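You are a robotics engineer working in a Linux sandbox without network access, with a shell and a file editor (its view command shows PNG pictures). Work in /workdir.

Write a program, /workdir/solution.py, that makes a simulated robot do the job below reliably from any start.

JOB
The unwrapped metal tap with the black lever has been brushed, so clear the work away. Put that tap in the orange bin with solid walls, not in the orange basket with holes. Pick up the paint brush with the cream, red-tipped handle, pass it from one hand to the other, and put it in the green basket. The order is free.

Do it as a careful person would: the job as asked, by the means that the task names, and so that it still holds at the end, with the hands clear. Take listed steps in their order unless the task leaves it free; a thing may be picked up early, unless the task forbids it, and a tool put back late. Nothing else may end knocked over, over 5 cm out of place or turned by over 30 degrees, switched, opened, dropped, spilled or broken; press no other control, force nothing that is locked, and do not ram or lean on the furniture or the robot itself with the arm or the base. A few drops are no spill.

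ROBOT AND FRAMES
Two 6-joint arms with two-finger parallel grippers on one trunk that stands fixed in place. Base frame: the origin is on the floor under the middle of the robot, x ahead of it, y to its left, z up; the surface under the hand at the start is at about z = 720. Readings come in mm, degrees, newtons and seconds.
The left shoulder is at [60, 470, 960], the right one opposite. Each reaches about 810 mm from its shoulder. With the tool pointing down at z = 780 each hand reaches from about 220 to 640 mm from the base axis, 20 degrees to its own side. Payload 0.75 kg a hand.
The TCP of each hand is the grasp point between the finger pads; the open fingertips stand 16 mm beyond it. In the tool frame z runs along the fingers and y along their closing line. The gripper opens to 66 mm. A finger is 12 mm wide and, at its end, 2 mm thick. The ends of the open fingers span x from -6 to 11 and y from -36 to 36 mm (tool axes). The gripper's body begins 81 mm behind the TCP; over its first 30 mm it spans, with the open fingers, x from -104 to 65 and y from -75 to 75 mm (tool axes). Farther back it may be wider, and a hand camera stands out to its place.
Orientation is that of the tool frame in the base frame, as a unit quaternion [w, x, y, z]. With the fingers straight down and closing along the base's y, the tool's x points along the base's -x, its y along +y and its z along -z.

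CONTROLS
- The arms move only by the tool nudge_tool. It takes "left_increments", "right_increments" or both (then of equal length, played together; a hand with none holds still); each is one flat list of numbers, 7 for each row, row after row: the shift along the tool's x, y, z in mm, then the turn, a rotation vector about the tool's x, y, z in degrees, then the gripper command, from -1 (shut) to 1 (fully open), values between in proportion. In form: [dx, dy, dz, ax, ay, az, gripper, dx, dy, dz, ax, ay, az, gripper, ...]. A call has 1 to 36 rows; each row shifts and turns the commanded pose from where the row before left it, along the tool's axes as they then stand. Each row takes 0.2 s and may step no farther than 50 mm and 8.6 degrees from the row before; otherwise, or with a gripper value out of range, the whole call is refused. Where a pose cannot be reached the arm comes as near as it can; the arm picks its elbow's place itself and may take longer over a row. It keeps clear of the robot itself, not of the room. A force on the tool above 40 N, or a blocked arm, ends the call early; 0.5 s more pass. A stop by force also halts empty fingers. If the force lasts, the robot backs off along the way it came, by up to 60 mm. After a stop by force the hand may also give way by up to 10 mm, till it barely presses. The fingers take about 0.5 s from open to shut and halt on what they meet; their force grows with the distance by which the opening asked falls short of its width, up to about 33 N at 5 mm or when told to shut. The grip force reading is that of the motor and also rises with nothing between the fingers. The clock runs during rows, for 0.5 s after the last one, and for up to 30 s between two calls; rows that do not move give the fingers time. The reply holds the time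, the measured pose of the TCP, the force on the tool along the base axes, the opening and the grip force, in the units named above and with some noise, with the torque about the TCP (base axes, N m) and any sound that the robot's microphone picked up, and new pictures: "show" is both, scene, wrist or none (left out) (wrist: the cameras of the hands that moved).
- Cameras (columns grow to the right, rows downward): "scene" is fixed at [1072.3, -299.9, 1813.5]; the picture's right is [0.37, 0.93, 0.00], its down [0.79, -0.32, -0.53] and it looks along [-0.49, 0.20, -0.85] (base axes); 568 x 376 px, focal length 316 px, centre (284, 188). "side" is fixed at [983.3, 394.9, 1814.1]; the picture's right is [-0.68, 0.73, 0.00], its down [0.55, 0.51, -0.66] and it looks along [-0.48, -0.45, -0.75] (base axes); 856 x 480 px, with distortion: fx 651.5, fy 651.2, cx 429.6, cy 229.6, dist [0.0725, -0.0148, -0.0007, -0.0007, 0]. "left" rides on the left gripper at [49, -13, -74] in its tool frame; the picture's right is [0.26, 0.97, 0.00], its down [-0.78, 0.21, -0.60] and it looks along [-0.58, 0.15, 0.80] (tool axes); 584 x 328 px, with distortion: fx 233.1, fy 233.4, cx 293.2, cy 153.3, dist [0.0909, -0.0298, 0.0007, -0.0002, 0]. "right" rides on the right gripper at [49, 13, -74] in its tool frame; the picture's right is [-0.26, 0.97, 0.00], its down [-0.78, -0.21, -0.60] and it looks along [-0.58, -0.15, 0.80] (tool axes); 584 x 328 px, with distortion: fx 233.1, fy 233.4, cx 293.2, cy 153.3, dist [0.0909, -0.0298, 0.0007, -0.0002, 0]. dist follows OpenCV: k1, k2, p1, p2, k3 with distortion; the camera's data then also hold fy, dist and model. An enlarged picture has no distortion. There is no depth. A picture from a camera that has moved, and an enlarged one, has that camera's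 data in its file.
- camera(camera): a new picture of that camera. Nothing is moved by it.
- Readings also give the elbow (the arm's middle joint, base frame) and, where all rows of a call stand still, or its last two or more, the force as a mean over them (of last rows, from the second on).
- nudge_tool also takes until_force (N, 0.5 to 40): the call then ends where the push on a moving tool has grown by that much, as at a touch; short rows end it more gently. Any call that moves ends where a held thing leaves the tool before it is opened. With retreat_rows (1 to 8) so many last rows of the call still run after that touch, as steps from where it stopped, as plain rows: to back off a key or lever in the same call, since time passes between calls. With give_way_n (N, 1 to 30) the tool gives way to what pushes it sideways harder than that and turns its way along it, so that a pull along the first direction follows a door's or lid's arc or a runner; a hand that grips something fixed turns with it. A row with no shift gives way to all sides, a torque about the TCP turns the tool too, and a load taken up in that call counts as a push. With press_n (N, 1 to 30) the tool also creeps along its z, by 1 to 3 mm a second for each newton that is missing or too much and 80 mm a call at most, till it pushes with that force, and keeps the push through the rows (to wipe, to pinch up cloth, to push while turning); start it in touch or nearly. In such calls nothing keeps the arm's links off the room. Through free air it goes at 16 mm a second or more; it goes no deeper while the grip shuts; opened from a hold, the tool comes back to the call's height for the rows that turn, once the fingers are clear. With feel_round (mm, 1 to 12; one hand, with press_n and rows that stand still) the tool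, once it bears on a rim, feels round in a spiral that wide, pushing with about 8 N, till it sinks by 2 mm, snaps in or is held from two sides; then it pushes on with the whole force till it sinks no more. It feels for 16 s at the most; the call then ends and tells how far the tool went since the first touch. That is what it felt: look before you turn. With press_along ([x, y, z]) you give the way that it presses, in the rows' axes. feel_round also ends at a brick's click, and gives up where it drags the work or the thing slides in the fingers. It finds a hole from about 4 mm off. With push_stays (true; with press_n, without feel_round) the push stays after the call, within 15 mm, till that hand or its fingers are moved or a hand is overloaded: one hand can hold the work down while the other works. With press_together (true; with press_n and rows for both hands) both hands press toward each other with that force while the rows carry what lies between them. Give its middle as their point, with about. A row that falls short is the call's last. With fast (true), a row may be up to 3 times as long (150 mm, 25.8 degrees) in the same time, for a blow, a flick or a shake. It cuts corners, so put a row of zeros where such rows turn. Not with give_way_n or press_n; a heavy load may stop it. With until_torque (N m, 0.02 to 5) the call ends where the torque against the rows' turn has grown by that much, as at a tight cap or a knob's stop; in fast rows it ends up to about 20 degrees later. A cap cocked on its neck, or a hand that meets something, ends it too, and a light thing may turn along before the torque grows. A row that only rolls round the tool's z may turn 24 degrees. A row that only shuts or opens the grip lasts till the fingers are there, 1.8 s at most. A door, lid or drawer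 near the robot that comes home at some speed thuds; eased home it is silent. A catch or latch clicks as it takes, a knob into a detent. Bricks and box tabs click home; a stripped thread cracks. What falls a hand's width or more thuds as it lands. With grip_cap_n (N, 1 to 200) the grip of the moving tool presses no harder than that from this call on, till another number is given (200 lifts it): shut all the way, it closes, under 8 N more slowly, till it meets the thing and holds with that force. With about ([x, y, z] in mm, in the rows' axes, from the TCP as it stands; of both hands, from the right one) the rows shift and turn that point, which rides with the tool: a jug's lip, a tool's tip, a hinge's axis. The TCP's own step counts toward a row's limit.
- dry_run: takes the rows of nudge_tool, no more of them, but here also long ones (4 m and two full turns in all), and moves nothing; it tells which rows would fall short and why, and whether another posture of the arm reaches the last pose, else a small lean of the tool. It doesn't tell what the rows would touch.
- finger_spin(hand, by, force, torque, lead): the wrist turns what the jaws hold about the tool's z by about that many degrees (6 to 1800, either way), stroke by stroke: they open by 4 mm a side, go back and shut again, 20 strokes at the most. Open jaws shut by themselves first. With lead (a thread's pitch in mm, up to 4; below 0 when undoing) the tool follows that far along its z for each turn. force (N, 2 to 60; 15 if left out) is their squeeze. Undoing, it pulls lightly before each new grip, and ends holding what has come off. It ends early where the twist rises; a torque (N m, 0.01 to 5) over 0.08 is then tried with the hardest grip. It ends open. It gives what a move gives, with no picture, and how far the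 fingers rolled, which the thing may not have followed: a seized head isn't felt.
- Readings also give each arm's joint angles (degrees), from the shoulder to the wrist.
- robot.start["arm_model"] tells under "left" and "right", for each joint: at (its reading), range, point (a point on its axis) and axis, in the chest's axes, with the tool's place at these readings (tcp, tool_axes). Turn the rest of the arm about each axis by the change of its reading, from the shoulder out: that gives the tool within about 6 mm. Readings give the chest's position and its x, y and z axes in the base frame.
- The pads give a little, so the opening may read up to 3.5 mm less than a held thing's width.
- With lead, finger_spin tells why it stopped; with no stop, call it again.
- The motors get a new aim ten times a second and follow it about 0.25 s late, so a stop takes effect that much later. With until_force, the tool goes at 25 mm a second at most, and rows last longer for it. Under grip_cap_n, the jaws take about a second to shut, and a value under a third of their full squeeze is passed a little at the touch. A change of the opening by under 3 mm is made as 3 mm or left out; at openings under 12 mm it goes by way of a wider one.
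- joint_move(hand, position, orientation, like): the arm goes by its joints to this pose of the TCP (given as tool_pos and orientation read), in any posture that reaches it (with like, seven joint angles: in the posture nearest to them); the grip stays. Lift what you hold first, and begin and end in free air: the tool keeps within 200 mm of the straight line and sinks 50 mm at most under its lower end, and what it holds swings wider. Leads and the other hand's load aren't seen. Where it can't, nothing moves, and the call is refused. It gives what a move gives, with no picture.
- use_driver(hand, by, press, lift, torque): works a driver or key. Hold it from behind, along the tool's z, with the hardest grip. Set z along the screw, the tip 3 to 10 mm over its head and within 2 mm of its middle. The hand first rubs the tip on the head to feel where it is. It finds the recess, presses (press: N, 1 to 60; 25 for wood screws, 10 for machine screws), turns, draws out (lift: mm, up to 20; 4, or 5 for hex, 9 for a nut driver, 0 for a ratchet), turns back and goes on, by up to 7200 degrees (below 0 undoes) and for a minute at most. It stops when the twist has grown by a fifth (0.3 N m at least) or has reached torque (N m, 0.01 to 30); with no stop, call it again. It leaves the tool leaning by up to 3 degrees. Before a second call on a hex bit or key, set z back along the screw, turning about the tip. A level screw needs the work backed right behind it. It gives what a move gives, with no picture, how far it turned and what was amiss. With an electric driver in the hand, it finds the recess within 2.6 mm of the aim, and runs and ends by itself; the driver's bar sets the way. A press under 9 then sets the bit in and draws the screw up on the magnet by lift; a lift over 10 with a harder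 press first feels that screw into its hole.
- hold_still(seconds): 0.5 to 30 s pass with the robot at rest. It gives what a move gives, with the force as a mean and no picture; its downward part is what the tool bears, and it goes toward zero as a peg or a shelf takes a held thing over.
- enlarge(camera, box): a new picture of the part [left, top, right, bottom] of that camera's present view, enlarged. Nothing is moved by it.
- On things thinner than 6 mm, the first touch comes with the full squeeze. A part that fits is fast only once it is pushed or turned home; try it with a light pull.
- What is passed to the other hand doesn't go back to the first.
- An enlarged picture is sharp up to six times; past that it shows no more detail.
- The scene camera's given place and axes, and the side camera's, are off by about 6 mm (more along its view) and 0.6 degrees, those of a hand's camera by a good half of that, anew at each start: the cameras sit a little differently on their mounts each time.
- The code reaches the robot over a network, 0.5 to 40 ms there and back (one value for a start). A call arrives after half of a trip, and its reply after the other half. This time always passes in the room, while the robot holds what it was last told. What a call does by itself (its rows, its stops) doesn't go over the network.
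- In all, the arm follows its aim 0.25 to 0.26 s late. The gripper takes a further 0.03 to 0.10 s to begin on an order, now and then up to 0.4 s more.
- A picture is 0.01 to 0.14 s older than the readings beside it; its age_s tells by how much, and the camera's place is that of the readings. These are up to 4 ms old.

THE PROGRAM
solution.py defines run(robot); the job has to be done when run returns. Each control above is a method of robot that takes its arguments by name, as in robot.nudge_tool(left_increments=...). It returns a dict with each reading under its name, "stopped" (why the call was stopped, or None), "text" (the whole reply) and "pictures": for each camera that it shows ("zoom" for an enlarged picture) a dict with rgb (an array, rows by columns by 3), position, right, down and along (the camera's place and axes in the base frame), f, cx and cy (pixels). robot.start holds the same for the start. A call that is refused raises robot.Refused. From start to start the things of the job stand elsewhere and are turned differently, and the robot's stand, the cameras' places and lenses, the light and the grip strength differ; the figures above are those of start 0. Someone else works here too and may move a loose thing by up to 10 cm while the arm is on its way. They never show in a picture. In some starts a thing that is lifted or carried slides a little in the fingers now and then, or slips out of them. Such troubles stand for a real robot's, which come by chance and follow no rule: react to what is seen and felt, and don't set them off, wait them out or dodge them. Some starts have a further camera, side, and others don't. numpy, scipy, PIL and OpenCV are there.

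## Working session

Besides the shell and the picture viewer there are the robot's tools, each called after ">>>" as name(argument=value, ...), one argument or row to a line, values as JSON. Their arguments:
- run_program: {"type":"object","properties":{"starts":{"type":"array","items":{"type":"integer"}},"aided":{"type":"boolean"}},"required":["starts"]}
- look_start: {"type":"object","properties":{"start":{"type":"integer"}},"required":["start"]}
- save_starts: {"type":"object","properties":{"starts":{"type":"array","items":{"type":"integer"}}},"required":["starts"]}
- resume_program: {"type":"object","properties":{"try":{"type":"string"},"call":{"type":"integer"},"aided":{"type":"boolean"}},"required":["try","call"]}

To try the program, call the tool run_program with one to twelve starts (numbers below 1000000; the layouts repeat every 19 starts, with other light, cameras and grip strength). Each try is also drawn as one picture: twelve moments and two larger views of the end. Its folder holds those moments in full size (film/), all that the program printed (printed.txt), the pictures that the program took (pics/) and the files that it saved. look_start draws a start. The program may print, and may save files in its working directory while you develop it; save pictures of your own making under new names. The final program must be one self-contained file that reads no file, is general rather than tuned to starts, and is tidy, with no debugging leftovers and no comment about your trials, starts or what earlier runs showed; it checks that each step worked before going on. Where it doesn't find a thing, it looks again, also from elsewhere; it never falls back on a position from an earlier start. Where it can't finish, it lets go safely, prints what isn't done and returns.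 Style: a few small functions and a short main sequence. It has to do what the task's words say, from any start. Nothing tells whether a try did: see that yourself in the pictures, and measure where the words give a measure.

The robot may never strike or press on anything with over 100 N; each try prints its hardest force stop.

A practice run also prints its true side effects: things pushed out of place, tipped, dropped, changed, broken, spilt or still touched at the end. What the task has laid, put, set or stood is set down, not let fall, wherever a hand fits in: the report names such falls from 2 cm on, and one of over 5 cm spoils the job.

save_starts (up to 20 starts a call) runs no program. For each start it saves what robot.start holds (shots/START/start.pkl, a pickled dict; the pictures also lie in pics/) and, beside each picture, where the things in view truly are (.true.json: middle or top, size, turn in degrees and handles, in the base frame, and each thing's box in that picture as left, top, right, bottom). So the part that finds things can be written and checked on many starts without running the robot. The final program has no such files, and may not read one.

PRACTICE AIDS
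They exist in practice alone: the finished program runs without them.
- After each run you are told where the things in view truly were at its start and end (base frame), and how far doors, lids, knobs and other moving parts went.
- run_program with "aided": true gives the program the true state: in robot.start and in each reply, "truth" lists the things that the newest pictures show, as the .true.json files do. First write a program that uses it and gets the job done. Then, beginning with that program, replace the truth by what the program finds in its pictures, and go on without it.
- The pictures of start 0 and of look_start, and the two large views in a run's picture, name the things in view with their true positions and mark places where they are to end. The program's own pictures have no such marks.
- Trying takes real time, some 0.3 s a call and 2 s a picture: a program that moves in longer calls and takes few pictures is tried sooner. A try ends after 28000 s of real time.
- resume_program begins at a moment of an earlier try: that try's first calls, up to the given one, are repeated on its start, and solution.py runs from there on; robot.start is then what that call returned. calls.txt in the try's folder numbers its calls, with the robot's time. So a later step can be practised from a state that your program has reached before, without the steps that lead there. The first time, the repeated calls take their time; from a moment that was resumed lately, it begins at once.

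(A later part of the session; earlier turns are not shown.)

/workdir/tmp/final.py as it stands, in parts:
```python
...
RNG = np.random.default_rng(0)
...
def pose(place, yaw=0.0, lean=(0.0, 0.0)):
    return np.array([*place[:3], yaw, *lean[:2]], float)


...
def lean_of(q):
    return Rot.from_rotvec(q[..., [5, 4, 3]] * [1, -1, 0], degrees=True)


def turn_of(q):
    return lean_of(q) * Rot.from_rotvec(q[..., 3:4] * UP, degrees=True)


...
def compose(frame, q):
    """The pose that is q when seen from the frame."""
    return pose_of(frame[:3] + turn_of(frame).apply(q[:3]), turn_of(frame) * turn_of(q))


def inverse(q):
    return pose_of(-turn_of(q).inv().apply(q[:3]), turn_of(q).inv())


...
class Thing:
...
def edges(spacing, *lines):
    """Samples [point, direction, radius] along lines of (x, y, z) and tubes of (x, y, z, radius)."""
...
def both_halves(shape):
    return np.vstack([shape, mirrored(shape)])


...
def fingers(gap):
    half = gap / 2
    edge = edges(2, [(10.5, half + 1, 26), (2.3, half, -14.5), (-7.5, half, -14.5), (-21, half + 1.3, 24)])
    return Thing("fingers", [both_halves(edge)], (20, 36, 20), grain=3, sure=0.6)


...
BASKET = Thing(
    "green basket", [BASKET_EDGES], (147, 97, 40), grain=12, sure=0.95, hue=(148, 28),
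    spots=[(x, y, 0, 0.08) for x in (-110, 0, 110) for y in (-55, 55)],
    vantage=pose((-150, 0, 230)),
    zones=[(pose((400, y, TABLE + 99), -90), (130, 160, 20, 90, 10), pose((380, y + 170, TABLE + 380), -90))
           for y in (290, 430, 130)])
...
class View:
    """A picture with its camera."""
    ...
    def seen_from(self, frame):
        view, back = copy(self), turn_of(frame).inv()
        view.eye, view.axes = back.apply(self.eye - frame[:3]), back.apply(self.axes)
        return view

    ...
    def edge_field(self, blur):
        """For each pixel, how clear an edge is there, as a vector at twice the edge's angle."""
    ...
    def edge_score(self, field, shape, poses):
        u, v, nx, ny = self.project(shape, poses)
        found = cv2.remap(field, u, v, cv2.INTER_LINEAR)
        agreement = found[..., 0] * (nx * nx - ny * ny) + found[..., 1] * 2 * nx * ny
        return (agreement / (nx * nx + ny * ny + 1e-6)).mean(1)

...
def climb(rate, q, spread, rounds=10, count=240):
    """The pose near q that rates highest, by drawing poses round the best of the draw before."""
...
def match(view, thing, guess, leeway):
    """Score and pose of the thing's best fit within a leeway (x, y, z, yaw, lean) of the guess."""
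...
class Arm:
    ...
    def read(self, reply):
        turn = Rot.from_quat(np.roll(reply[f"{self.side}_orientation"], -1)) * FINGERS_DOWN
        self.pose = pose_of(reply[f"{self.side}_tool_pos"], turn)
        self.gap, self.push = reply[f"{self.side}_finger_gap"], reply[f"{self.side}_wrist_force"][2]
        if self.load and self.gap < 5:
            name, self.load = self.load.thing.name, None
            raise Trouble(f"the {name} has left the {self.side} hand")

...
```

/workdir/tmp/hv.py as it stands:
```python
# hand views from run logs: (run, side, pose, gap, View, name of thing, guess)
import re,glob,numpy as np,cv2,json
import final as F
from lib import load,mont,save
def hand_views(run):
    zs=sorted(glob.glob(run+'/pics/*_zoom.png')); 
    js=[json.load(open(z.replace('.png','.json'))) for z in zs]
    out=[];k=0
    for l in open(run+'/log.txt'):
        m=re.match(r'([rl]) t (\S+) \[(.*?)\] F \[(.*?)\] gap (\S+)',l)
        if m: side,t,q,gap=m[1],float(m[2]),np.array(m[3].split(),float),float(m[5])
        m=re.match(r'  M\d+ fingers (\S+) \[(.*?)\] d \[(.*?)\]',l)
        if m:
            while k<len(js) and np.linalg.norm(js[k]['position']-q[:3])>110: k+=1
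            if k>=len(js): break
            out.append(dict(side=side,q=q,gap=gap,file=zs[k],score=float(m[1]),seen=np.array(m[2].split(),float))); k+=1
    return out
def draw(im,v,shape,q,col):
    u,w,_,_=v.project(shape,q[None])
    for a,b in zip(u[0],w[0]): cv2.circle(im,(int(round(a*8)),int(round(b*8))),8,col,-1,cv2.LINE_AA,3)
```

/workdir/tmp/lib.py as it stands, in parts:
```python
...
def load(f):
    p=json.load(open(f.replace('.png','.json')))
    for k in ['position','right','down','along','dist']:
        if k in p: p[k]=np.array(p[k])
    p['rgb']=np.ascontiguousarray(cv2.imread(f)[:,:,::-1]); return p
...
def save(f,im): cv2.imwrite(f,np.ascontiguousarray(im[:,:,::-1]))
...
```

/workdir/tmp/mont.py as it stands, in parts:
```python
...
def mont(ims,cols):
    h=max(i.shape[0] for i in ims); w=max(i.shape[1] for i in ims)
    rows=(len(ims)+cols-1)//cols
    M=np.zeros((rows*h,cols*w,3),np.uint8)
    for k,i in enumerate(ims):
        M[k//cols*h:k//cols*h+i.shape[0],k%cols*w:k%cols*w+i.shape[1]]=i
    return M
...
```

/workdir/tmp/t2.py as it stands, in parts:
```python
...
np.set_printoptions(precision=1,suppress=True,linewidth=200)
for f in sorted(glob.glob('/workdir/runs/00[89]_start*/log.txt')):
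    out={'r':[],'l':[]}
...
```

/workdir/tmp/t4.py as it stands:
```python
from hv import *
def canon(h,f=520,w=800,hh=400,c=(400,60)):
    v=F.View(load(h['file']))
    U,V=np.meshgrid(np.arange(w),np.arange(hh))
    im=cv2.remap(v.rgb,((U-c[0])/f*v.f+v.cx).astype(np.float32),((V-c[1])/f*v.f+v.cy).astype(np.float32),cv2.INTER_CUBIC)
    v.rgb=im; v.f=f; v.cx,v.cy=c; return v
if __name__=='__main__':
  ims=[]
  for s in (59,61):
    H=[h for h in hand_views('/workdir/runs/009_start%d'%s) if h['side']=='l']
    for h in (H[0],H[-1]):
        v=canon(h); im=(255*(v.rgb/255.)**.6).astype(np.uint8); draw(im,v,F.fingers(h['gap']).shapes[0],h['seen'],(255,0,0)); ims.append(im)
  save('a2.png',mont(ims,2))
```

View /workdir/tmp/a2.png

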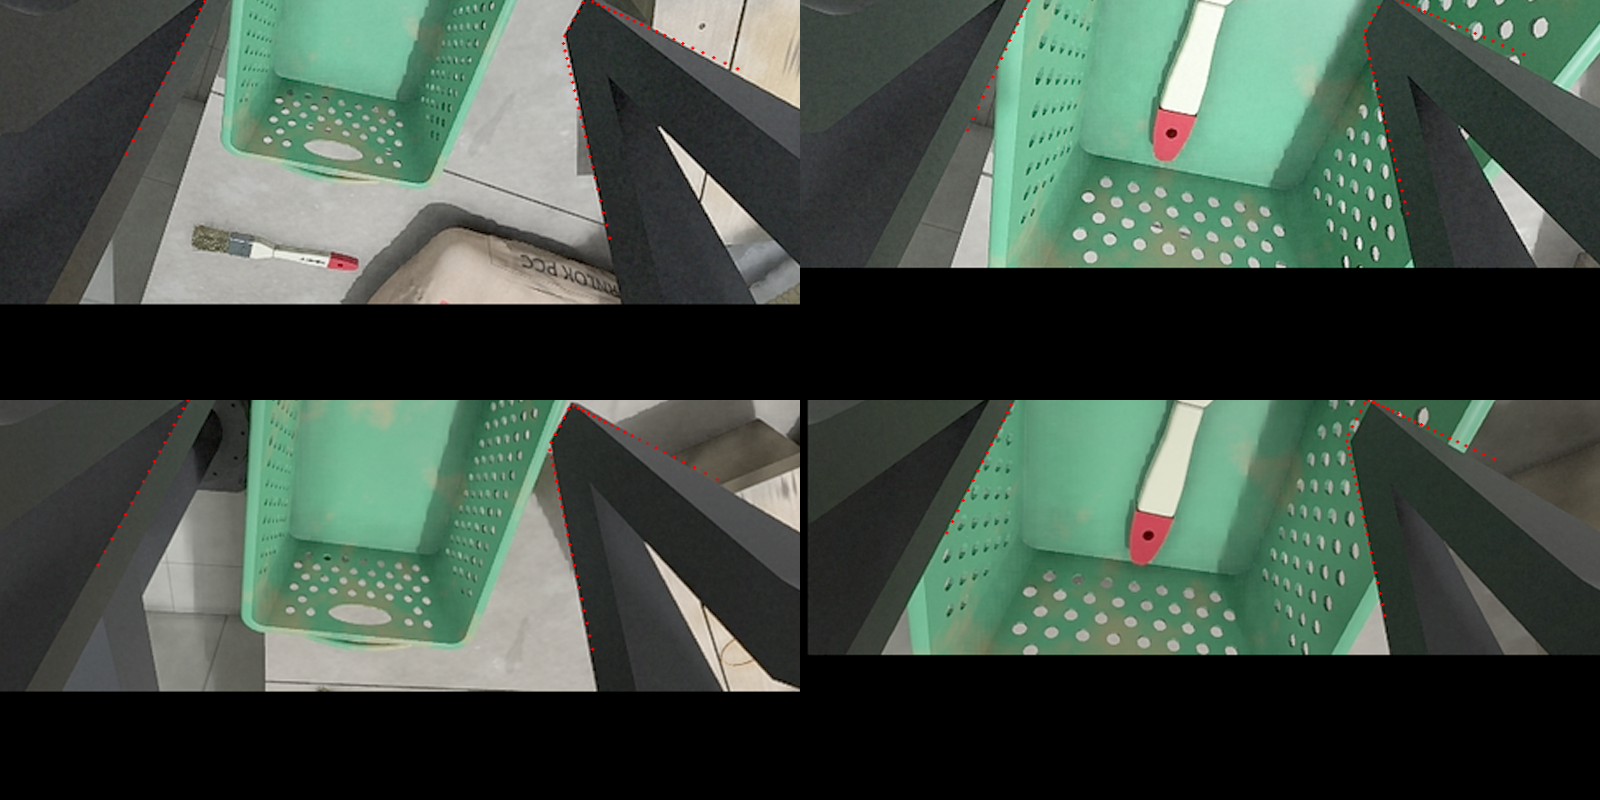

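```bash
cd /workdir/tmp
cat > t5.py <<'E'
from hv import *
from t4 import canon
from scipy.optimize import minimize
np.set_printoptions(precision=1,suppress=True,linewidth=200)
# mean edge field per run and side (fingers are static), then fit geometry + offsets
sets=[]
for run in sorted(glob.glob('/workdir/runs/00[89]_start*')):
    H=hand_views(run)
    for s in 'rl':
        hs=[h for h in H if h['side']==s and h['gap']>65][:12]
        if not hs: continue
        fs=[];ims=[]
        for h in hs:
            v=canon(h,f=400,w=800,hh=420,c=(400,220)); fs.append(v.edge_field(1.2)); ims.append(v.rgb.astype(float))
        v=v.seen_from(h['q']); v.rgb=np.mean(ims,0).astype(np.uint8)
        sets.append((run[-2:],s,v,np.mean(fs,0)))
def shape(p):
    h=33
    return F.both_halves(F.edges(2,[(p[0],h+p[1],26),(p[2],h,-14.5),(p[3],h,-14.5),(p[4],h+p[5],24)],[(p[6],h+p[1],26),(p[7],h,p[8]),(p[9],h+p[5],24)]))
p=np.array([10.5,1,2.3,-7.5,-21,1.3,6,-2.6,-6,-15.5])
def off(v,f,sh,q0,sp,blur):
    fb=cv2.GaussianBlur(f,(0,0),blur) if blur else f
    return F.climb(lambda Q:v.edge_score(fb,sh,Q),q0,np.array([sp,sp,sp,.2,.2,.2]))
sh0=F.fingers(66).shapes[0]
Q=[off(v,f,sh0,off(v,f,sh0,np.zeros(6),3,5),1,0) for _,_,v,f in sets]
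for blur in (5,3,1.5,1):
    fb=[cv2.GaussianBlur(s[3],(0,0),blur) for s in sets]
    r=minimize(lambda p:-np.mean([s[2].edge_score(f,shape(p),q[None])[0] for s,f,q in zip(sets,fb,Q)]),p,method='Nelder-Mead',options=dict(maxfev=500,initial_simplex=np.vstack([p,p+np.eye(10)*blur*.25])))
    p=r.x; Q=[off(s[2],s[3],shape(p),q,blur*.6,blur) for s,q in zip(sets,Q)]; print(p,r.fun)
for s,q in zip(sets,Q): print(s[:2],q,s[2].edge_score(s[3],shape(p),q[None]))
import pickle; pickle.dump({s[:2]:q for s,q in zip(sets,Q)},open('fing.pkl','wb'))
ims=[]
for i in (4,5,8,9):
    v=sets[i][2]; im=(255*(v.rgb/255.)**.5).astype(np.uint8); draw(im,v,shape(p),Q[i],(255,0,0)); ims.append(im)
save('a3.png',mont(ims,2))
E
python3 t5.py
```

```text
[  8.2  -0.4   1.8  -7.3 -20.4   2.6   9.4  -1.8  -5.  -17.3] -0.3233378827571869
[  8.1  -0.4   1.1  -7.9 -20.8   0.9   7.8   2.9  -2.7 -16.3] -0.5015274286270142
[  7.8  -0.5   1.4  -8.2 -20.8   0.9   7.7   3.4  -2.8 -15.8] -0.7805318832397461
[  7.8  -0.4   1.5  -8.3 -20.7   1.    7.8   3.5  -2.9 -15.6] -0.9059367179870605
('57', 'r') [-3.1  2.7 -2.4 -0.3 -0.2 -1.8] [1.1]
('57', 'l') [-1.8 -0.7 -2.2 -0.1 -0.2  2.2] [0.9]
('58', 'r') [-4.3  1.9 -1.9  0.3 -0.2 -1.8] [1.1]
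('58', 'l') [ 3.5 -1.8 -8.5  0.1  0.8  1.8] [1.]
('59', 'r') [-2.2 -0.5 -2.  -0.1  0.1 -2.1] [1.2]
('59', 'l') [-0.2  1.5 -3.7  0.   0.4  2.3] [1.]
('60', 'r') [-2.8  2.  -1.8  0.3  0.1 -1.6] [1.2]
('60', 'l') [ 0.4 -5.1  1.9 -0.1  1.   1.4] [1.]
('61', 'r') [-2.6  3.   1.9 -0.1  0.6 -1.6] [1.2]
('61', 'l') [ 1.3 -0.8 -2.9 -0.3  0.8  2.4] [1.]
('62', 'r') [ 0.4 -0.3 -0.2  0.3  0.9 -2.3] [1.1]
('62', 'l') [ 1.5  2.3 -0.6  0.1  0.9  2.3] [1.]
('63', 'r') [-3.9  3.9 -3.2  0.1 -0.6 -1.4] [1.2]
('63', 'l') [-0.5 -1.2  0.6 -0.2  0.5  2.2] [0.9]
('64', 'r') [-1.1  2.6 -1.1  0.1  0.8 -1.6] [1.1]
('64', 'l') [-2.2 -0.2  0.1 -0.2 -0.2  2.2] [0.9]
('65', 'r') [-0.9  0.8 -4.5 -0.1 -0.  -2.1] [1.1]
('66', 'r') [-5.1  1.8  0.4 -0.1 -0.5 -1.4] [1.2]
('66', 'l') [ 0.1 -1.2 -1.2 -0.3  0.3  1.9] [0.9]
```

View /workdir/tmp/a3.png

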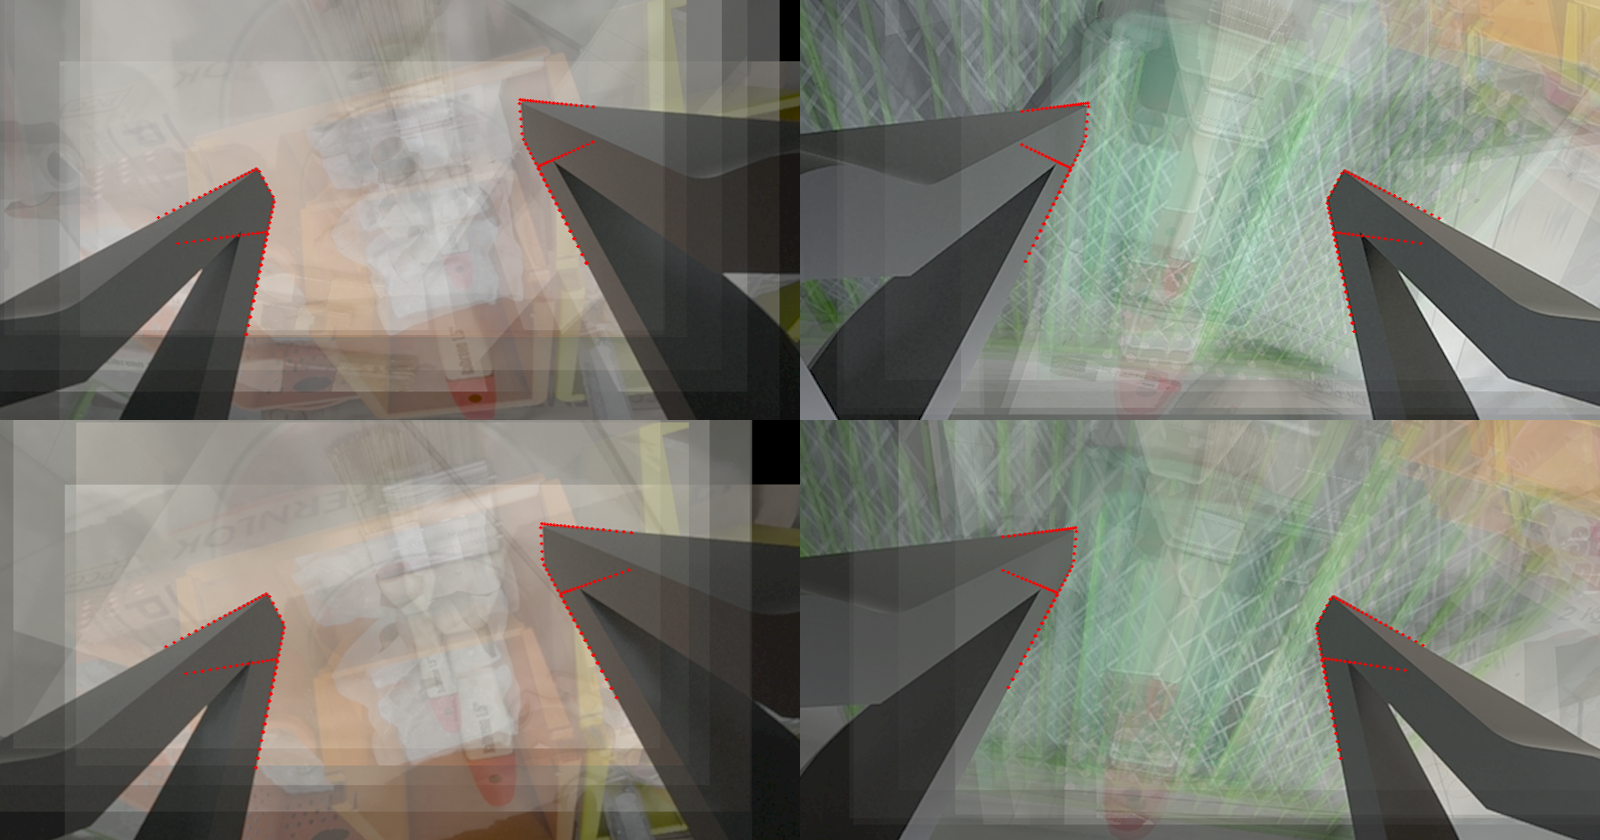

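```bash
cd /workdir/tmp; cat > t6.py <<'E'
exec(open('t5.py').read().split("def shape")[0])
v=sets[4][2]; eye=v.eye-np.array([-3,-1,-1.3])
def hit(u,w,y):
    d=np.array([(u-v.cx)/v.f,(w-v.cy)/v.f,1])@v.axes; return eye+d*(y-eye[1])/d[1]
for n,a,b in (('tip1',(258,169),(520,100)),('tip2',(274,203),(522,138)),('in',(233,420),(678,420)),('top',(150,228),(640,112)),('apex',(240,233),(555,162)),('p1',(205,420),(710,420)),('p2',(105,365),(740,290))):
    print(n,hit(*a,33),hit(*b,-33))
def shape(p):
    h=33
    return F.both_halves(F.edges(2,[(p[0],h,26),(p[1],h,-14.5),(p[2],h,-14.5),(p[3],h,26)],[(p[4],h,26),(p[5],h,p[6]),(p[7],h,26)]))
import pickle; pickle.dump(sets,open('fsets.pkl','wb'))
E
python3 t6.py
```

```text
tip1 [-61.8  33.  110.6] [-144.3  -33.   304.5]
tip2 [-65.7  33.  110.1] [-171.   -33.   308.3]
in [-70.7  33.   89.7] [-175.1  -33.   132.2]
top [-57.   33.   94.9] [-96.8 -33.  168.9]
apex [-63.5  33.  102.3] [-150.6  -33.   240.1]
p1 [-68.   33.   88.4] [-157.   -33.   123.3]
p2 [-59.7  33.   87.1] [-115.4  -33.   127.1]
```

```bash
cd /workdir/tmp; cat > t6.py <<'E'
from hv import *
import pickle
from scipy.optimize import minimize
np.set_printoptions(precision=1,suppress=True,linewidth=200)
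sets=pickle.load(open('fsets.pkl','rb'))
v=sets[4][2]; eye=v.eye-np.array([-3,-1,-1.3])
def hit(u,w,y):
    d=np.array([(u-v.cx)/v.f,(w-v.cy)/v.f,1])@v.axes; return eye+d*(y-eye[1])/d[1]
for n,a,b in (('tip1',(258,169),(520,100)),('tip2',(274,203),(522,138)),('in',(233,420),(678,420)),('top',(150,228),(640,112)),('apex',(240,233),(555,162)),('p1',(205,420),(710,420)),('p2',(105,365),(740,290))):
    print(n,hit(*a,-33),hit(*b,33))
E
python3 t6.py
```

```text
tip1 [ -7.1 -33.  -14. ] [ -7.6  33.  -15.3]
tip2 [  2.8 -33.  -12.8] [  2.9  33.  -16.8]
in [ 15.5 -33.   38.8] [ 4.6 33.  52.8]
top [-19.3 -33.   25.8] [-26.4  33.   38.3]
apex [ -2.8 -33.    6.9] [-5.1 33.  10.2]
p1 [  8.6 -33.   42.2] [-2.6 33.  56.3]
p2 [-12.5 -33.   45.5] [-19.   33.   54.8]
```

```bash
cd /workdir/tmp; cat > t7.py <<'E'
from hv import *
import pickle
from scipy.optimize import minimize
np.set_printoptions(precision=1,suppress=True,linewidth=200)
sets=pickle.load(open('fsets.pkl','rb'))
def shape(p):
    h=33
    return F.both_halves(F.edges(2,[(p[0],h+p[1],30),(2.6,h,-14.5),(-7.4,h,-14.5),(p[2],h+p[3],30)],[(p[4],h+p[5],40),(p[6],h+p[7],p[8]),(p[9],h+p[10],40)]))
p=np.array([13,2,-22,2,8,2.5,-3,1,7,-12,2.5])
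def off(v,f,sh,q0,sp,blur):
    fb=cv2.GaussianBlur(f,(0,0),blur) if blur else f
    return F.climb(lambda Q:v.edge_score(fb,sh,Q),q0,np.array([sp,sp,sp,0,0,0]))
sh0=F.fingers(66).shapes[0]
Q=[off(v,f,sh0,off(v,f,sh0,np.zeros(6),3,5),1,0) for _,_,v,f in sets]
for blur in (4,2,1,.7):
    fb=[cv2.GaussianBlur(s[3],(0,0),blur) for s in sets]
    r=minimize(lambda p:-np.mean([s[2].edge_score(f,shape(p),q[None])[0] for s,f,q in zip(sets,fb,Q)]),p,method='Nelder-Mead',options=dict(maxfev=500,initial_simplex=np.vstack([p,p+np.eye(11)*blur*.12])))
    p=r.x; Q=[off(s[2],s[3],shape(p),q,blur*.6,blur) for s,q in zip(sets,Q)]; print(p,r.fun)
for s,q in zip(sets,Q): print(s[:2],q[:3],s[2].edge_score(s[3],shape(p),q[None]))
pickle.dump({s[:2]:q for s,q in zip(sets,Q)},open('fing.pkl','wb'))
ims=[]
for i in (4,9):
    v=sets[i][2]; im=(255*(v.rgb/255.)**.5).astype(np.uint8); draw(im,v,shape(p),Q[i],(255,0,0)); ims.append(im)
save('a4.png',mont(ims,2))
E
python3 t7.py
```

```text
[ 14.    2.5 -20.5   7.5   8.7   3.6  -1.9   1.5   5.8  -9.9   3.8] -0.4550764560699463
[ 13.7   2.3 -20.1   8.2   8.8   3.7  -2.    1.3   5.3  -9.6   4.1] -0.7177478671073914
[ 14.3   2.5 -20.    8.4  10.    4.3  -2.3   1.1   5.4  -9.3   4.4] -0.9170947074890137
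[ 14.3   2.5 -19.9   8.3  10.    4.3  -2.1   1.2   5.2  -9.3   4.4] -0.9858831167221069
('57', 'r') [-3.7  2.4 -2.8] [1.1]
('57', 'l') [-2.2 -0.6 -2.7] [0.9]
('58', 'r') [-5.   1.8 -2.9] [1.]
('58', 'l') [ 3.  -1.5 -8.4] [1.1]
('59', 'r') [-2.8 -0.9 -1.8] [1.1]
('59', 'l') [-0.8  1.8 -3. ] [1.1]
('60', 'r') [-3.4  1.9 -1.9] [1.1]
('60', 'l') [-0.3 -5.   2.1] [1.1]
('61', 'r') [-3.3  2.7  2.1] [1.1]
('61', 'l') [ 0.8 -0.9 -2.5] [1.]
('62', 'r') [-0.1 -0.4  0.3] [1.]
('62', 'l') [1.  2.8 0.1] [1.2]
('63', 'r') [-4.4  3.8 -4. ] [1.1]
('63', 'l') [-1.1 -1.2  0.8] [0.9]
('64', 'r') [-1.7  2.3 -1.1] [1.1]
('64', 'l') [-2.7 -0.1  0. ] [0.9]
('65', 'r') [-1.4  0.6 -4. ] [1.]
('66', 'r') [-5.8  1.4  0.1] [1.3]
('66', 'l') [-0.3 -1.  -1.2] [1.]
```

View /workdir/tmp/a4.png

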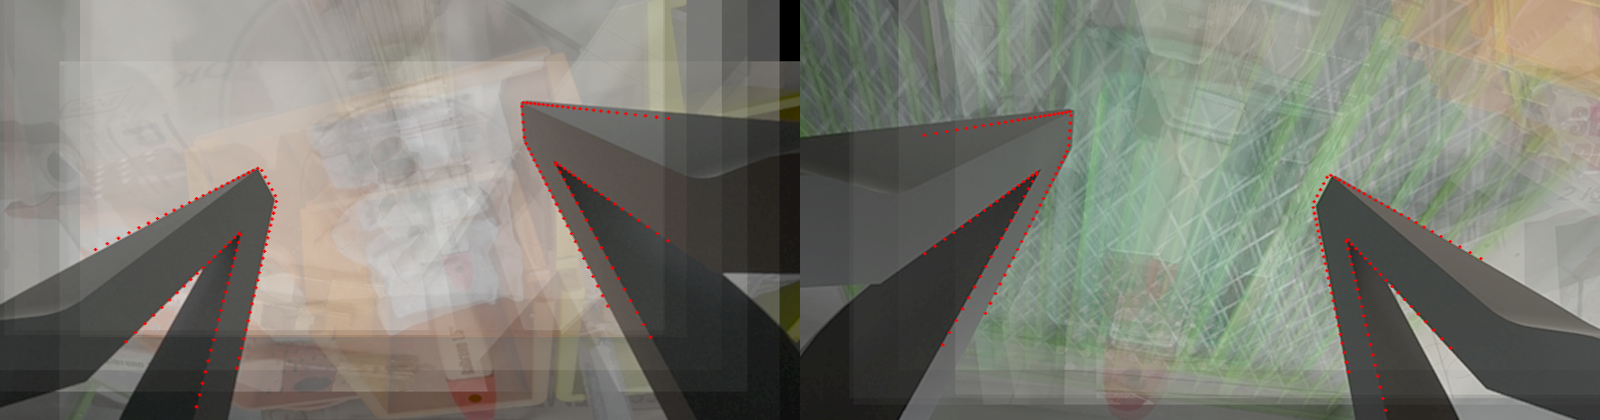

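```bash
cd /workdir/tmp; cat > t8.py <<'E'
from hv import *
import pickle
np.set_printoptions(precision=1,suppress=True,linewidth=200)
ref=pickle.load(open('fing.pkl','rb'))
T=F.Thing('fingers',[F.both_halves(F.edges(2,[(14.3,35.5,30),(2.6,33,-14.5),(-7.4,33,-14.5),(-19.9,41.3,30)],[(10,37.3,40),(-2.1,34.2,5.2),(-9.3,37.4,40)]))],(20,36,20),grain=3,sure=.6)
for run in sorted(glob.glob('/workdir/runs/00[89]_start*')):
    H=[h for h in hand_views(run) if h['gap']>65][:14]
    o=[]
    for h in H:
        v=F.View(load(h['file'])).seen_from(h['q'])
        s,q=F.match(v,T,np.zeros(6),(12,12,14,.3,.3))
        o.append('%s%.2f:%.1f'%(h['side'],s,np.linalg.norm((q-ref[run[-2:],h['side']])[:3])))
    print(run[-2:],*o)
E
python3 t8.py
```

```text
57 r1.07:0.5 r1.21:0.6 r1.28:0.3 r1.14:0.3 l1.00:0.6 r1.39:0.6 r1.37:0.3 r1.35:0.5 l1.03:0.8 l1.02:0.7 l1.03:0.6 l1.03:0.9 l1.06:0.5
58 r1.07:0.7 r1.05:0.6 r1.16:1.1 r1.13:0.7 l1.23:0.7 l1.18:0.5 r1.29:0.5 r1.25:0.7 r1.24:0.6 l1.14:0.5 l1.16:0.6 l1.22:0.4 l1.14:0.3
59 r1.14:0.6 r1.23:0.6 r1.26:0.6 r1.23:0.5 r1.17:0.6 l1.16:0.7 l1.16:1.1 r1.36:0.6 r1.40:0.3 l1.21:0.6 l1.22:0.7 l1.16:0.6 l1.20:0.4 l1.13:0.6
60 r1.14:0.6 r1.19:0.6 r1.28:0.5 r1.20:0.6 l1.08:0.3 r1.27:0.7 r1.30:0.3 l1.11:0.3 l0.99:0.3 l1.13:0.7 l1.12:0.4 l1.13:0.4
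61 r1.18:0.6 r1.13:0.4 r1.21:0.4 r1.13:0.6 l1.12:0.4 l1.16:0.3 r1.32:0.5 r1.30:0.2 l1.14:0.3 l1.13:0.3 l1.16:0.5 l1.14:0.4 l1.10:0.5
62 r1.01:1.0 r1.09:0.9 r1.19:0.9 r1.02:0.9 l1.20:0.5 r1.04:0.8 r1.04:0.5 r1.08:0.3 l1.21:0.3 l1.21:0.5 l1.18:0.2 l1.11:0.5
63 r1.20:0.4 r1.28:0.3 r1.32:0.4 r1.20:0.1 l0.99:0.5 r1.28:0.4 r1.34:0.4 r1.32:0.4 l1.05:0.5 l0.94:0.5 l1.01:0.4
64 r1.10:0.5 r1.07:0.4 r1.15:0.7 r1.16:0.6 r1.09:0.6 l1.05:0.6 r1.20:0.6 r1.14:0.3 r1.21:0.2 r1.22:0.2 l1.06:0.4 l1.03:0.4 l1.01:0.2 l1.02:0.4
65 r1.11:0.6 r1.13:0.7 r1.15:0.4 r1.23:0.3 r1.03:1.0 r1.04:0.9 r1.16:0.3 r1.15:0.5 r1.16:0.7 r1.29:0.6 r1.14:0.8 r1.26:0.4 r1.26:0.2 r1.29:0.5
66 r1.23:0.3 r1.18:0.4 r1.27:0.4 r1.20:0.4 l1.05:0.8 r1.48:0.2 r1.46:0.5 r1.44:0.2 r1.44:0.3 l1.09:0.8 l1.05:0.6 l1.10:0.6 l1.05:0.9 l1.08:0.8
```

```bash
cd /workdir/tmp; ls ../shots/6 ../shots/6/pics; cat > t9.py <<'E'
from hv import *
import pickle
np.set_printoptions(precision=1,suppress=True,linewidth=200)
def truth(s):
    out={}
    for f in glob.glob('/workdir/shots/%d/pics/*.true.json'%(s%19)):
        j=json.load(open(f))
        for t in (j if isinstance(j,list) else j['things']): out[t['name']]=t
    return out
def V(d):
    v=F.View.__new__(F.View); v.__dict__.update(d); return v
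if __name__=='__main__':
  print(truth(6)['plastic basket'])
  ref=pickle.load(open('fing.pkl','rb')); ims=[]
  for run in sorted(glob.glob('/workdir/runs/00[89]_start*')):
    s=int(run[-2:]); H=[h for h in hand_views(run) if h['side']=='l' and h['q'][2]>1000]
    T=truth(s)['plastic basket']
    for h in H:
        v=F.View(load(h['file'])); v.eye-=F.turn_of(h['q']).apply(ref[run[-2:],'l'][:3])
        c=np.array(T['middle']); g=F.pose((*c[:2],819),h['q'][3])
        for k in range(2):
            sc,q=F.match(v,F.BASKET,g+F.pose((10,-10,5)),(55,55,25,25,20))
            lev=F.pose(h['q'][:3]+F.lean_of(q).inv().apply((q-h['q'])[:3]),q[3])
            print(s,'%.2f'%sc,F.compose(F.inverse(g),q),F.compose(F.inverse(g),lev)[:3])
        if s in (63,64,60,61):
            im=v.rgb.copy(); draw(im,v,F.BASKET.shapes[0],q,(255,0,0)); ims.append(im)
  save('a5.png',mont(ims[:6],3))
E
python3 t9.py
```

```text
../shots/6:
pics
start.pkl

../shots/6/pics:
000_left.json
000_left.png
000_left.true.json
000_right.json
000_right.png
000_right.true.json
000_scene.json
000_scene.png
000_scene.true.json
000_side.json
000_side.png
000_side.true.json
{'name': 'plastic basket', 'centre': [400.0, 252.0, 769.0], 'size': [196.0, 295.0, 99.0], 'yaw': -2.0, 'tilt': 0, 'foot_top_z': [720.0, 819.0], 'box': [271, 53, 450, 176]}Traceback (most recent call last):
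  File "/workdir/tmp/t9.py", line 20, in <module>
    c=np.array(T['middle']); g=F.pose((*c[:2],819),h['q'][3])
               ~^^^^^^^^^^
KeyError: 'middle'
```

```bash
cd /workdir/tmp; sed -i "s/T\['middle'\]/T['centre']/" t9.py; python3 t9.py
```

```text
{'name': 'plastic basket', 'centre': [400.0, 252.0, 769.0], 'size': [196.0, 295.0, 99.0], 'yaw': -2.0, 'tilt': 0, 'foot_top_z': [720.0, 819.0], 'box': [271, 53, 450, 176]}
57 1.22 [-10.5   6.8   7.1  -1.2  -3.3  -0.1] [ 2.4  7.3 14.4]
57 1.22 [-10.5   6.8   7.1  -1.2  -3.3  -0.1] [ 2.5  7.3 14.4]
58 1.20 [ 0.3 -5.5 11.9  3.6  1.8 -2.1] [-6.9  2.7  8.9]
58 1.20 [ 0.3 -5.4 11.9  3.6  1.9 -2.1] [-7.   2.8  8.9]
58 1.29 [ 8.5 -7.2  1.6  0.4  4.2 -1. ] [-9.  -3.3 -9.7]
58 1.30 [ 3.7 -3.8 13.6  0.1  0.2 -2.5] [ 2.8  5.9 13.7]
59 1.27 [ 3.2 -2.8 11.7  0.4 -0.2  3.4] [  3.9 -16.9  12.1]
59 1.27 [ 3.2 -2.7 11.8  0.5 -0.2  3.3] [  4.2 -16.5  12.4]
59 1.33 [ 3.5 -4.   9.4  0.4  0.2  3.9] [  2.7 -19.2   7.3]
59 1.33 [ 3.5 -3.9  9.5  0.4  0.3  3.8] [  2.3 -18.5   7.2]
60 1.31 [ 12.  -28.6  19.4  -5.    2.4  -4.5] [  2.8 -11.2  12.7]
60 1.31 [ 12.  -28.5  19.4  -5.    2.4  -4.5] [  2.9 -11.   12.8]
61 1.31 [21.3  5.5 24.7  3.8  4.9 -2.2] [ 4.1 13.3 11.5]
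61 1.31 [21.3  5.6 24.7  3.9  4.9 -2.2] [ 4.2 13.2 11.4]
61 1.28 [22.1  0.3 22.7 -0.1  4.3 -3.3] [ 6.3 12.5 11.9]
61 1.28 [22.1  0.4 22.7 -0.1  4.3 -3.3] [ 6.2 12.6 11.9]
62 1.29 [-25.   -2.7   3.2  -2.1  -3.7  -0.2] [-9.4 -1.8 11. ]
62 1.29 [-25.   -2.6   3.2  -2.1  -3.7  -0.2] [-9.3 -1.7 11.1]
63 1.19 [-16.1  -1.  -12.8  -3.6  -1.1   1.2] [-11.3  -6.1 -10.3]
63 1.19 [-23.8  -3.4   7.4  -1.9  -7.4   2.5] [  4.9 -13.   26.3]
64 1.20 [-0.3  2.7 11.1  1.8 -0.9  0.5] [ 3.5  0.8 13.2]
64 1.20 [-0.3  2.8 11.1  1.7 -0.9  0.3] [ 3.3  1.5 13.1]
66 1.38 [-17.5   3.1   2.1   3.3  -2.   -4.3] [-9.1 21.6  8.4]
66 1.38 [-17.5   3.2   2.1   3.3  -2.   -4.4] [-9.1 21.8  8.4]
```

View /workdir/tmp/a5.png

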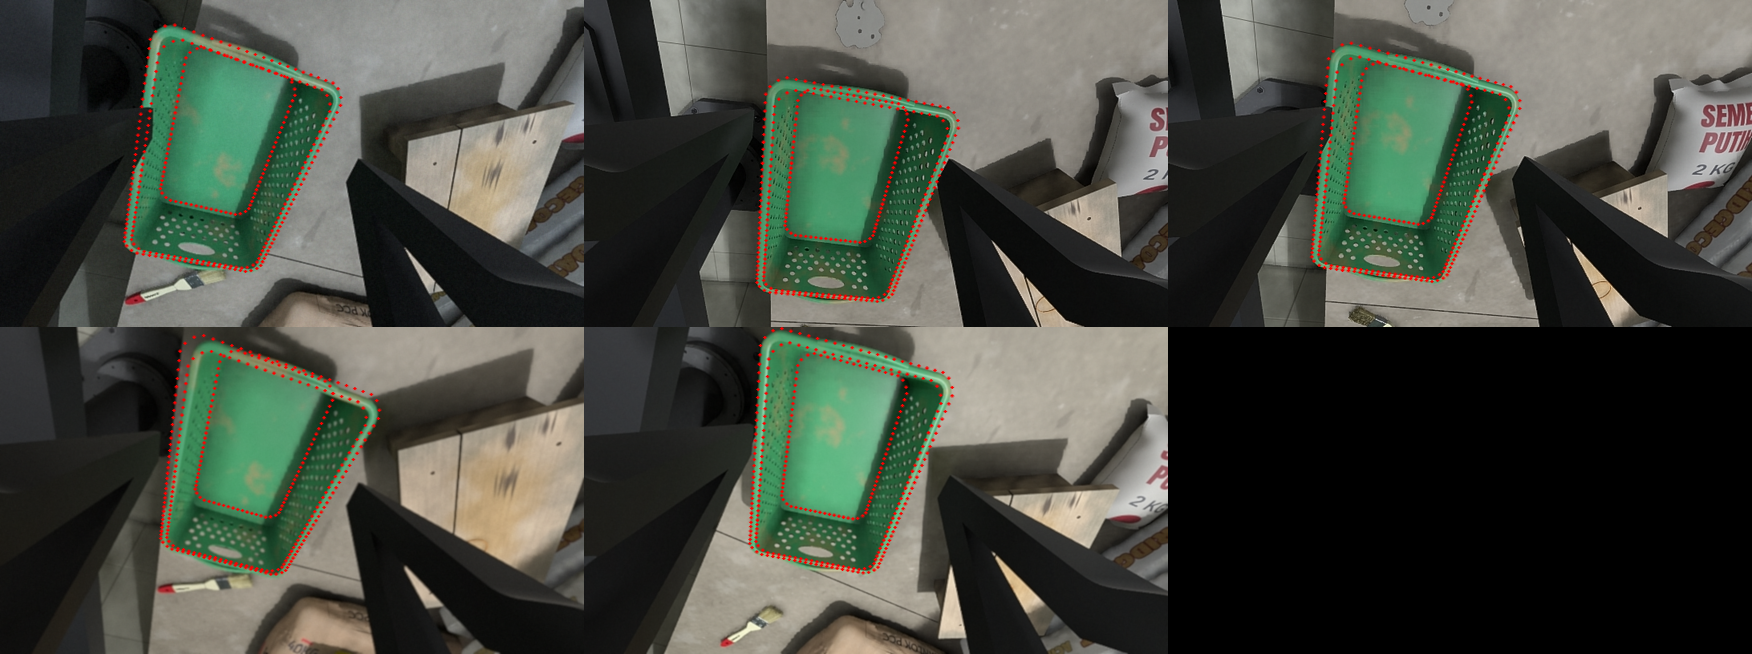

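```bash
cd /workdir/tmp; cat > t10.py <<'E'
from t9 import *
from dataclasses import replace
from scipy.optimize import minimize
ref=pickle.load(open('fing.pkl','rb')); D=[]
for run in sorted(glob.glob('/workdir/runs/00[89]_start*')):
    s=int(run[-2:])
    for h in [h for h in hand_views(run) if h['side']=='l' and h['q'][2]>1000]:
        v=F.View(load(h['file'])); v.eye-=F.turn_of(h['q']).apply(ref[run[-2:],'l'][:3])
        D.append((s,h,v,F.pose((*truth(s)['plastic basket']['centre'][:2],819),h['q'][3])))
def shape(p):
    return F.both_halves(F.edges(8,*([(-x, 0, z), (-x, y - 14, z), (14 - x, y, z), (x - 14, y, z), (x, y - 14, z), (x, 0, z)] for x,y,z in ((p[0],96,-3),(p[1],p[2],0),(p[3],p[4],p[5])))))
p=np.array([146,137,87,118,72,-97.])
spots=[(x,y*side,0,w) for x in (-110,0,110) for side in (1,-1) for y,w in ((50,.04),(91,.04),(103,-.04))]
def test(B,n=3):
    Q=[]
    for s,h,v,g in D:
        o=[]
        for k in range(n):
            sc,q=F.match(v,B,g+F.pose(F.RNG.normal(size=3)*[20,20,8]),(55,55,25,25,20))
            lev=F.pose(h['q'][:3]+F.lean_of(q).inv().apply((q-h['q'])[:3]),q[3])
            o.append((sc,q,F.compose(F.inverse(g),lev)[:3].round()))
        print(s,*['%.2f %s'%(a,c) for a,b,c in o]); Q.append(max(o,key=lambda a:a[0])[1])
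    return Q
Q=test(replace(F.BASKET,spots=spots))
fl=[d[2].edge_field(1) for d in D]
for blur in (2,1.2,.6):
    fb=[cv2.GaussianBlur(f,(0,0),blur) for f in fl]
    r=minimize(lambda p:-np.mean([d[2].edge_score(f,shape(p),q[None])[0] for d,f,q in zip(D,fb,Q)]),p,method='Nelder-Mead',options=dict(maxfev=250,initial_simplex=np.vstack([p,p+np.eye(6)*blur])))
    p=r.x; Q=[F.climb(lambda P:d[2].edge_score(f,shape(p),P),q,np.array([2,2,2,.5,.5,.5])) for d,f,q in zip(D,fb,Q)]; print(p,r.fun)
test(replace(F.BASKET,spots=spots,shapes=[shape(p)]))
E
python3 t10.py
```

```text
57 1.17 [ 2.  8. 14.] 1.17 [ 2.  8. 14.] 1.17 [ 2.  8. 14.]
58 1.10 [13.  3. 11.] 1.12 [13.  4. 11.] 1.09 [13.  3. 11.]
58 1.32 [-4.  6.  8.] 1.27 [-4.  5.  8.] 1.30 [-4.  5.  8.]
59 1.28 [-4. -2.  8.] 1.23 [-5. -4.  6.] 1.27 [-4. -2.  8.]
59 1.32 [ 2.  1. 13.] 1.31 [ 2.  1. 12.] 1.30 [ 2.  1. 12.]
60 1.28 [ 3. -9. 13.] 1.27 [  3. -10.  13.] 1.28 [ 3. -9. 13.]
61 1.28 [ 4. 14. 11.] 1.29 [ 4. 14. 12.] 1.28 [ 4. 14. 12.]
61 1.27 [ 6. 13. 12.] 1.24 [ 6. 13. 12.] 0.99 [72.  5. 39.]
62 1.20 [-8. -2. 10.] 1.22 [-8. -2. 10.] 1.18 [ 1. -4. 11.]
63 1.21 [-1.  0. 11.] 1.21 [-1.  0. 11.] 1.22 [-1.  1. 11.]
64 1.16 [ 2. 14. 14.] 1.16 [ -0. -13.   9.] 1.17 [ 2. 14. 14.]
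66 1.36 [-9. 21.  8.] 1.36 [-9. 21.  8.] 1.36 [-9. 21.  8.]
[ 144.4  137.3   87.7  130.8   58.  -105.9] -0.6650866270065308
[ 143.7  136.7   87.9  130.8   58.  -104.1] -0.800340473651886
[ 140.3  136.3   87.8  130.8   58.  -103.5] -0.9243198037147522
57 1.29 [-0. 13. 13.] 1.30 [-0. 13. 13.] 1.29 [-0. 13. 13.]
58 1.19 [ 0. 12. 11.] 1.20 [ 0. 12. 11.] 1.20 [ 0. 12. 11.]
58 1.43 [-1.  8.  9.] 1.43 [-1.  7.  9.] 1.43 [-1.  7.  9.]
59 1.44 [-0.  4.  9.] 1.43 [-0.  4.  9.] 1.42 [-0.  4.  9.]
59 1.49 [-7.  5. 10.] 1.49 [-7.  5. 10.] 1.48 [ 0.  3. 10.]
60 1.31 [-15.   1.   3.] 1.32 [-7. -2. 10.] 1.36 [-7. -1. 10.]
61 1.37 [-6. 18.  9.] 1.41 [-6. 18.  9.] 1.39 [-6. 18.  9.]
61 1.32 [ 3. 10.  6.] 1.37 [ 4. 16. 10.] 1.38 [ 4. 16. 10.]
62 1.41 [-4. -3. 10.] 1.41 [-4. -3. 10.] 1.40 [-4. -3. 10.]
63 1.31 [-12.   1.   6.] 1.33 [-13.   1.   7.] 1.34 [-13.   2.   7.]
64 1.35 [ 0.  3. 10.] 1.33 [-0.  3. 10.] 1.36 [ 0.  3. 10.]
66 1.43 [-6. 24.  9.] 1.42 [-6. 23.  9.] 1.43 [-6. 24.  9.]
```

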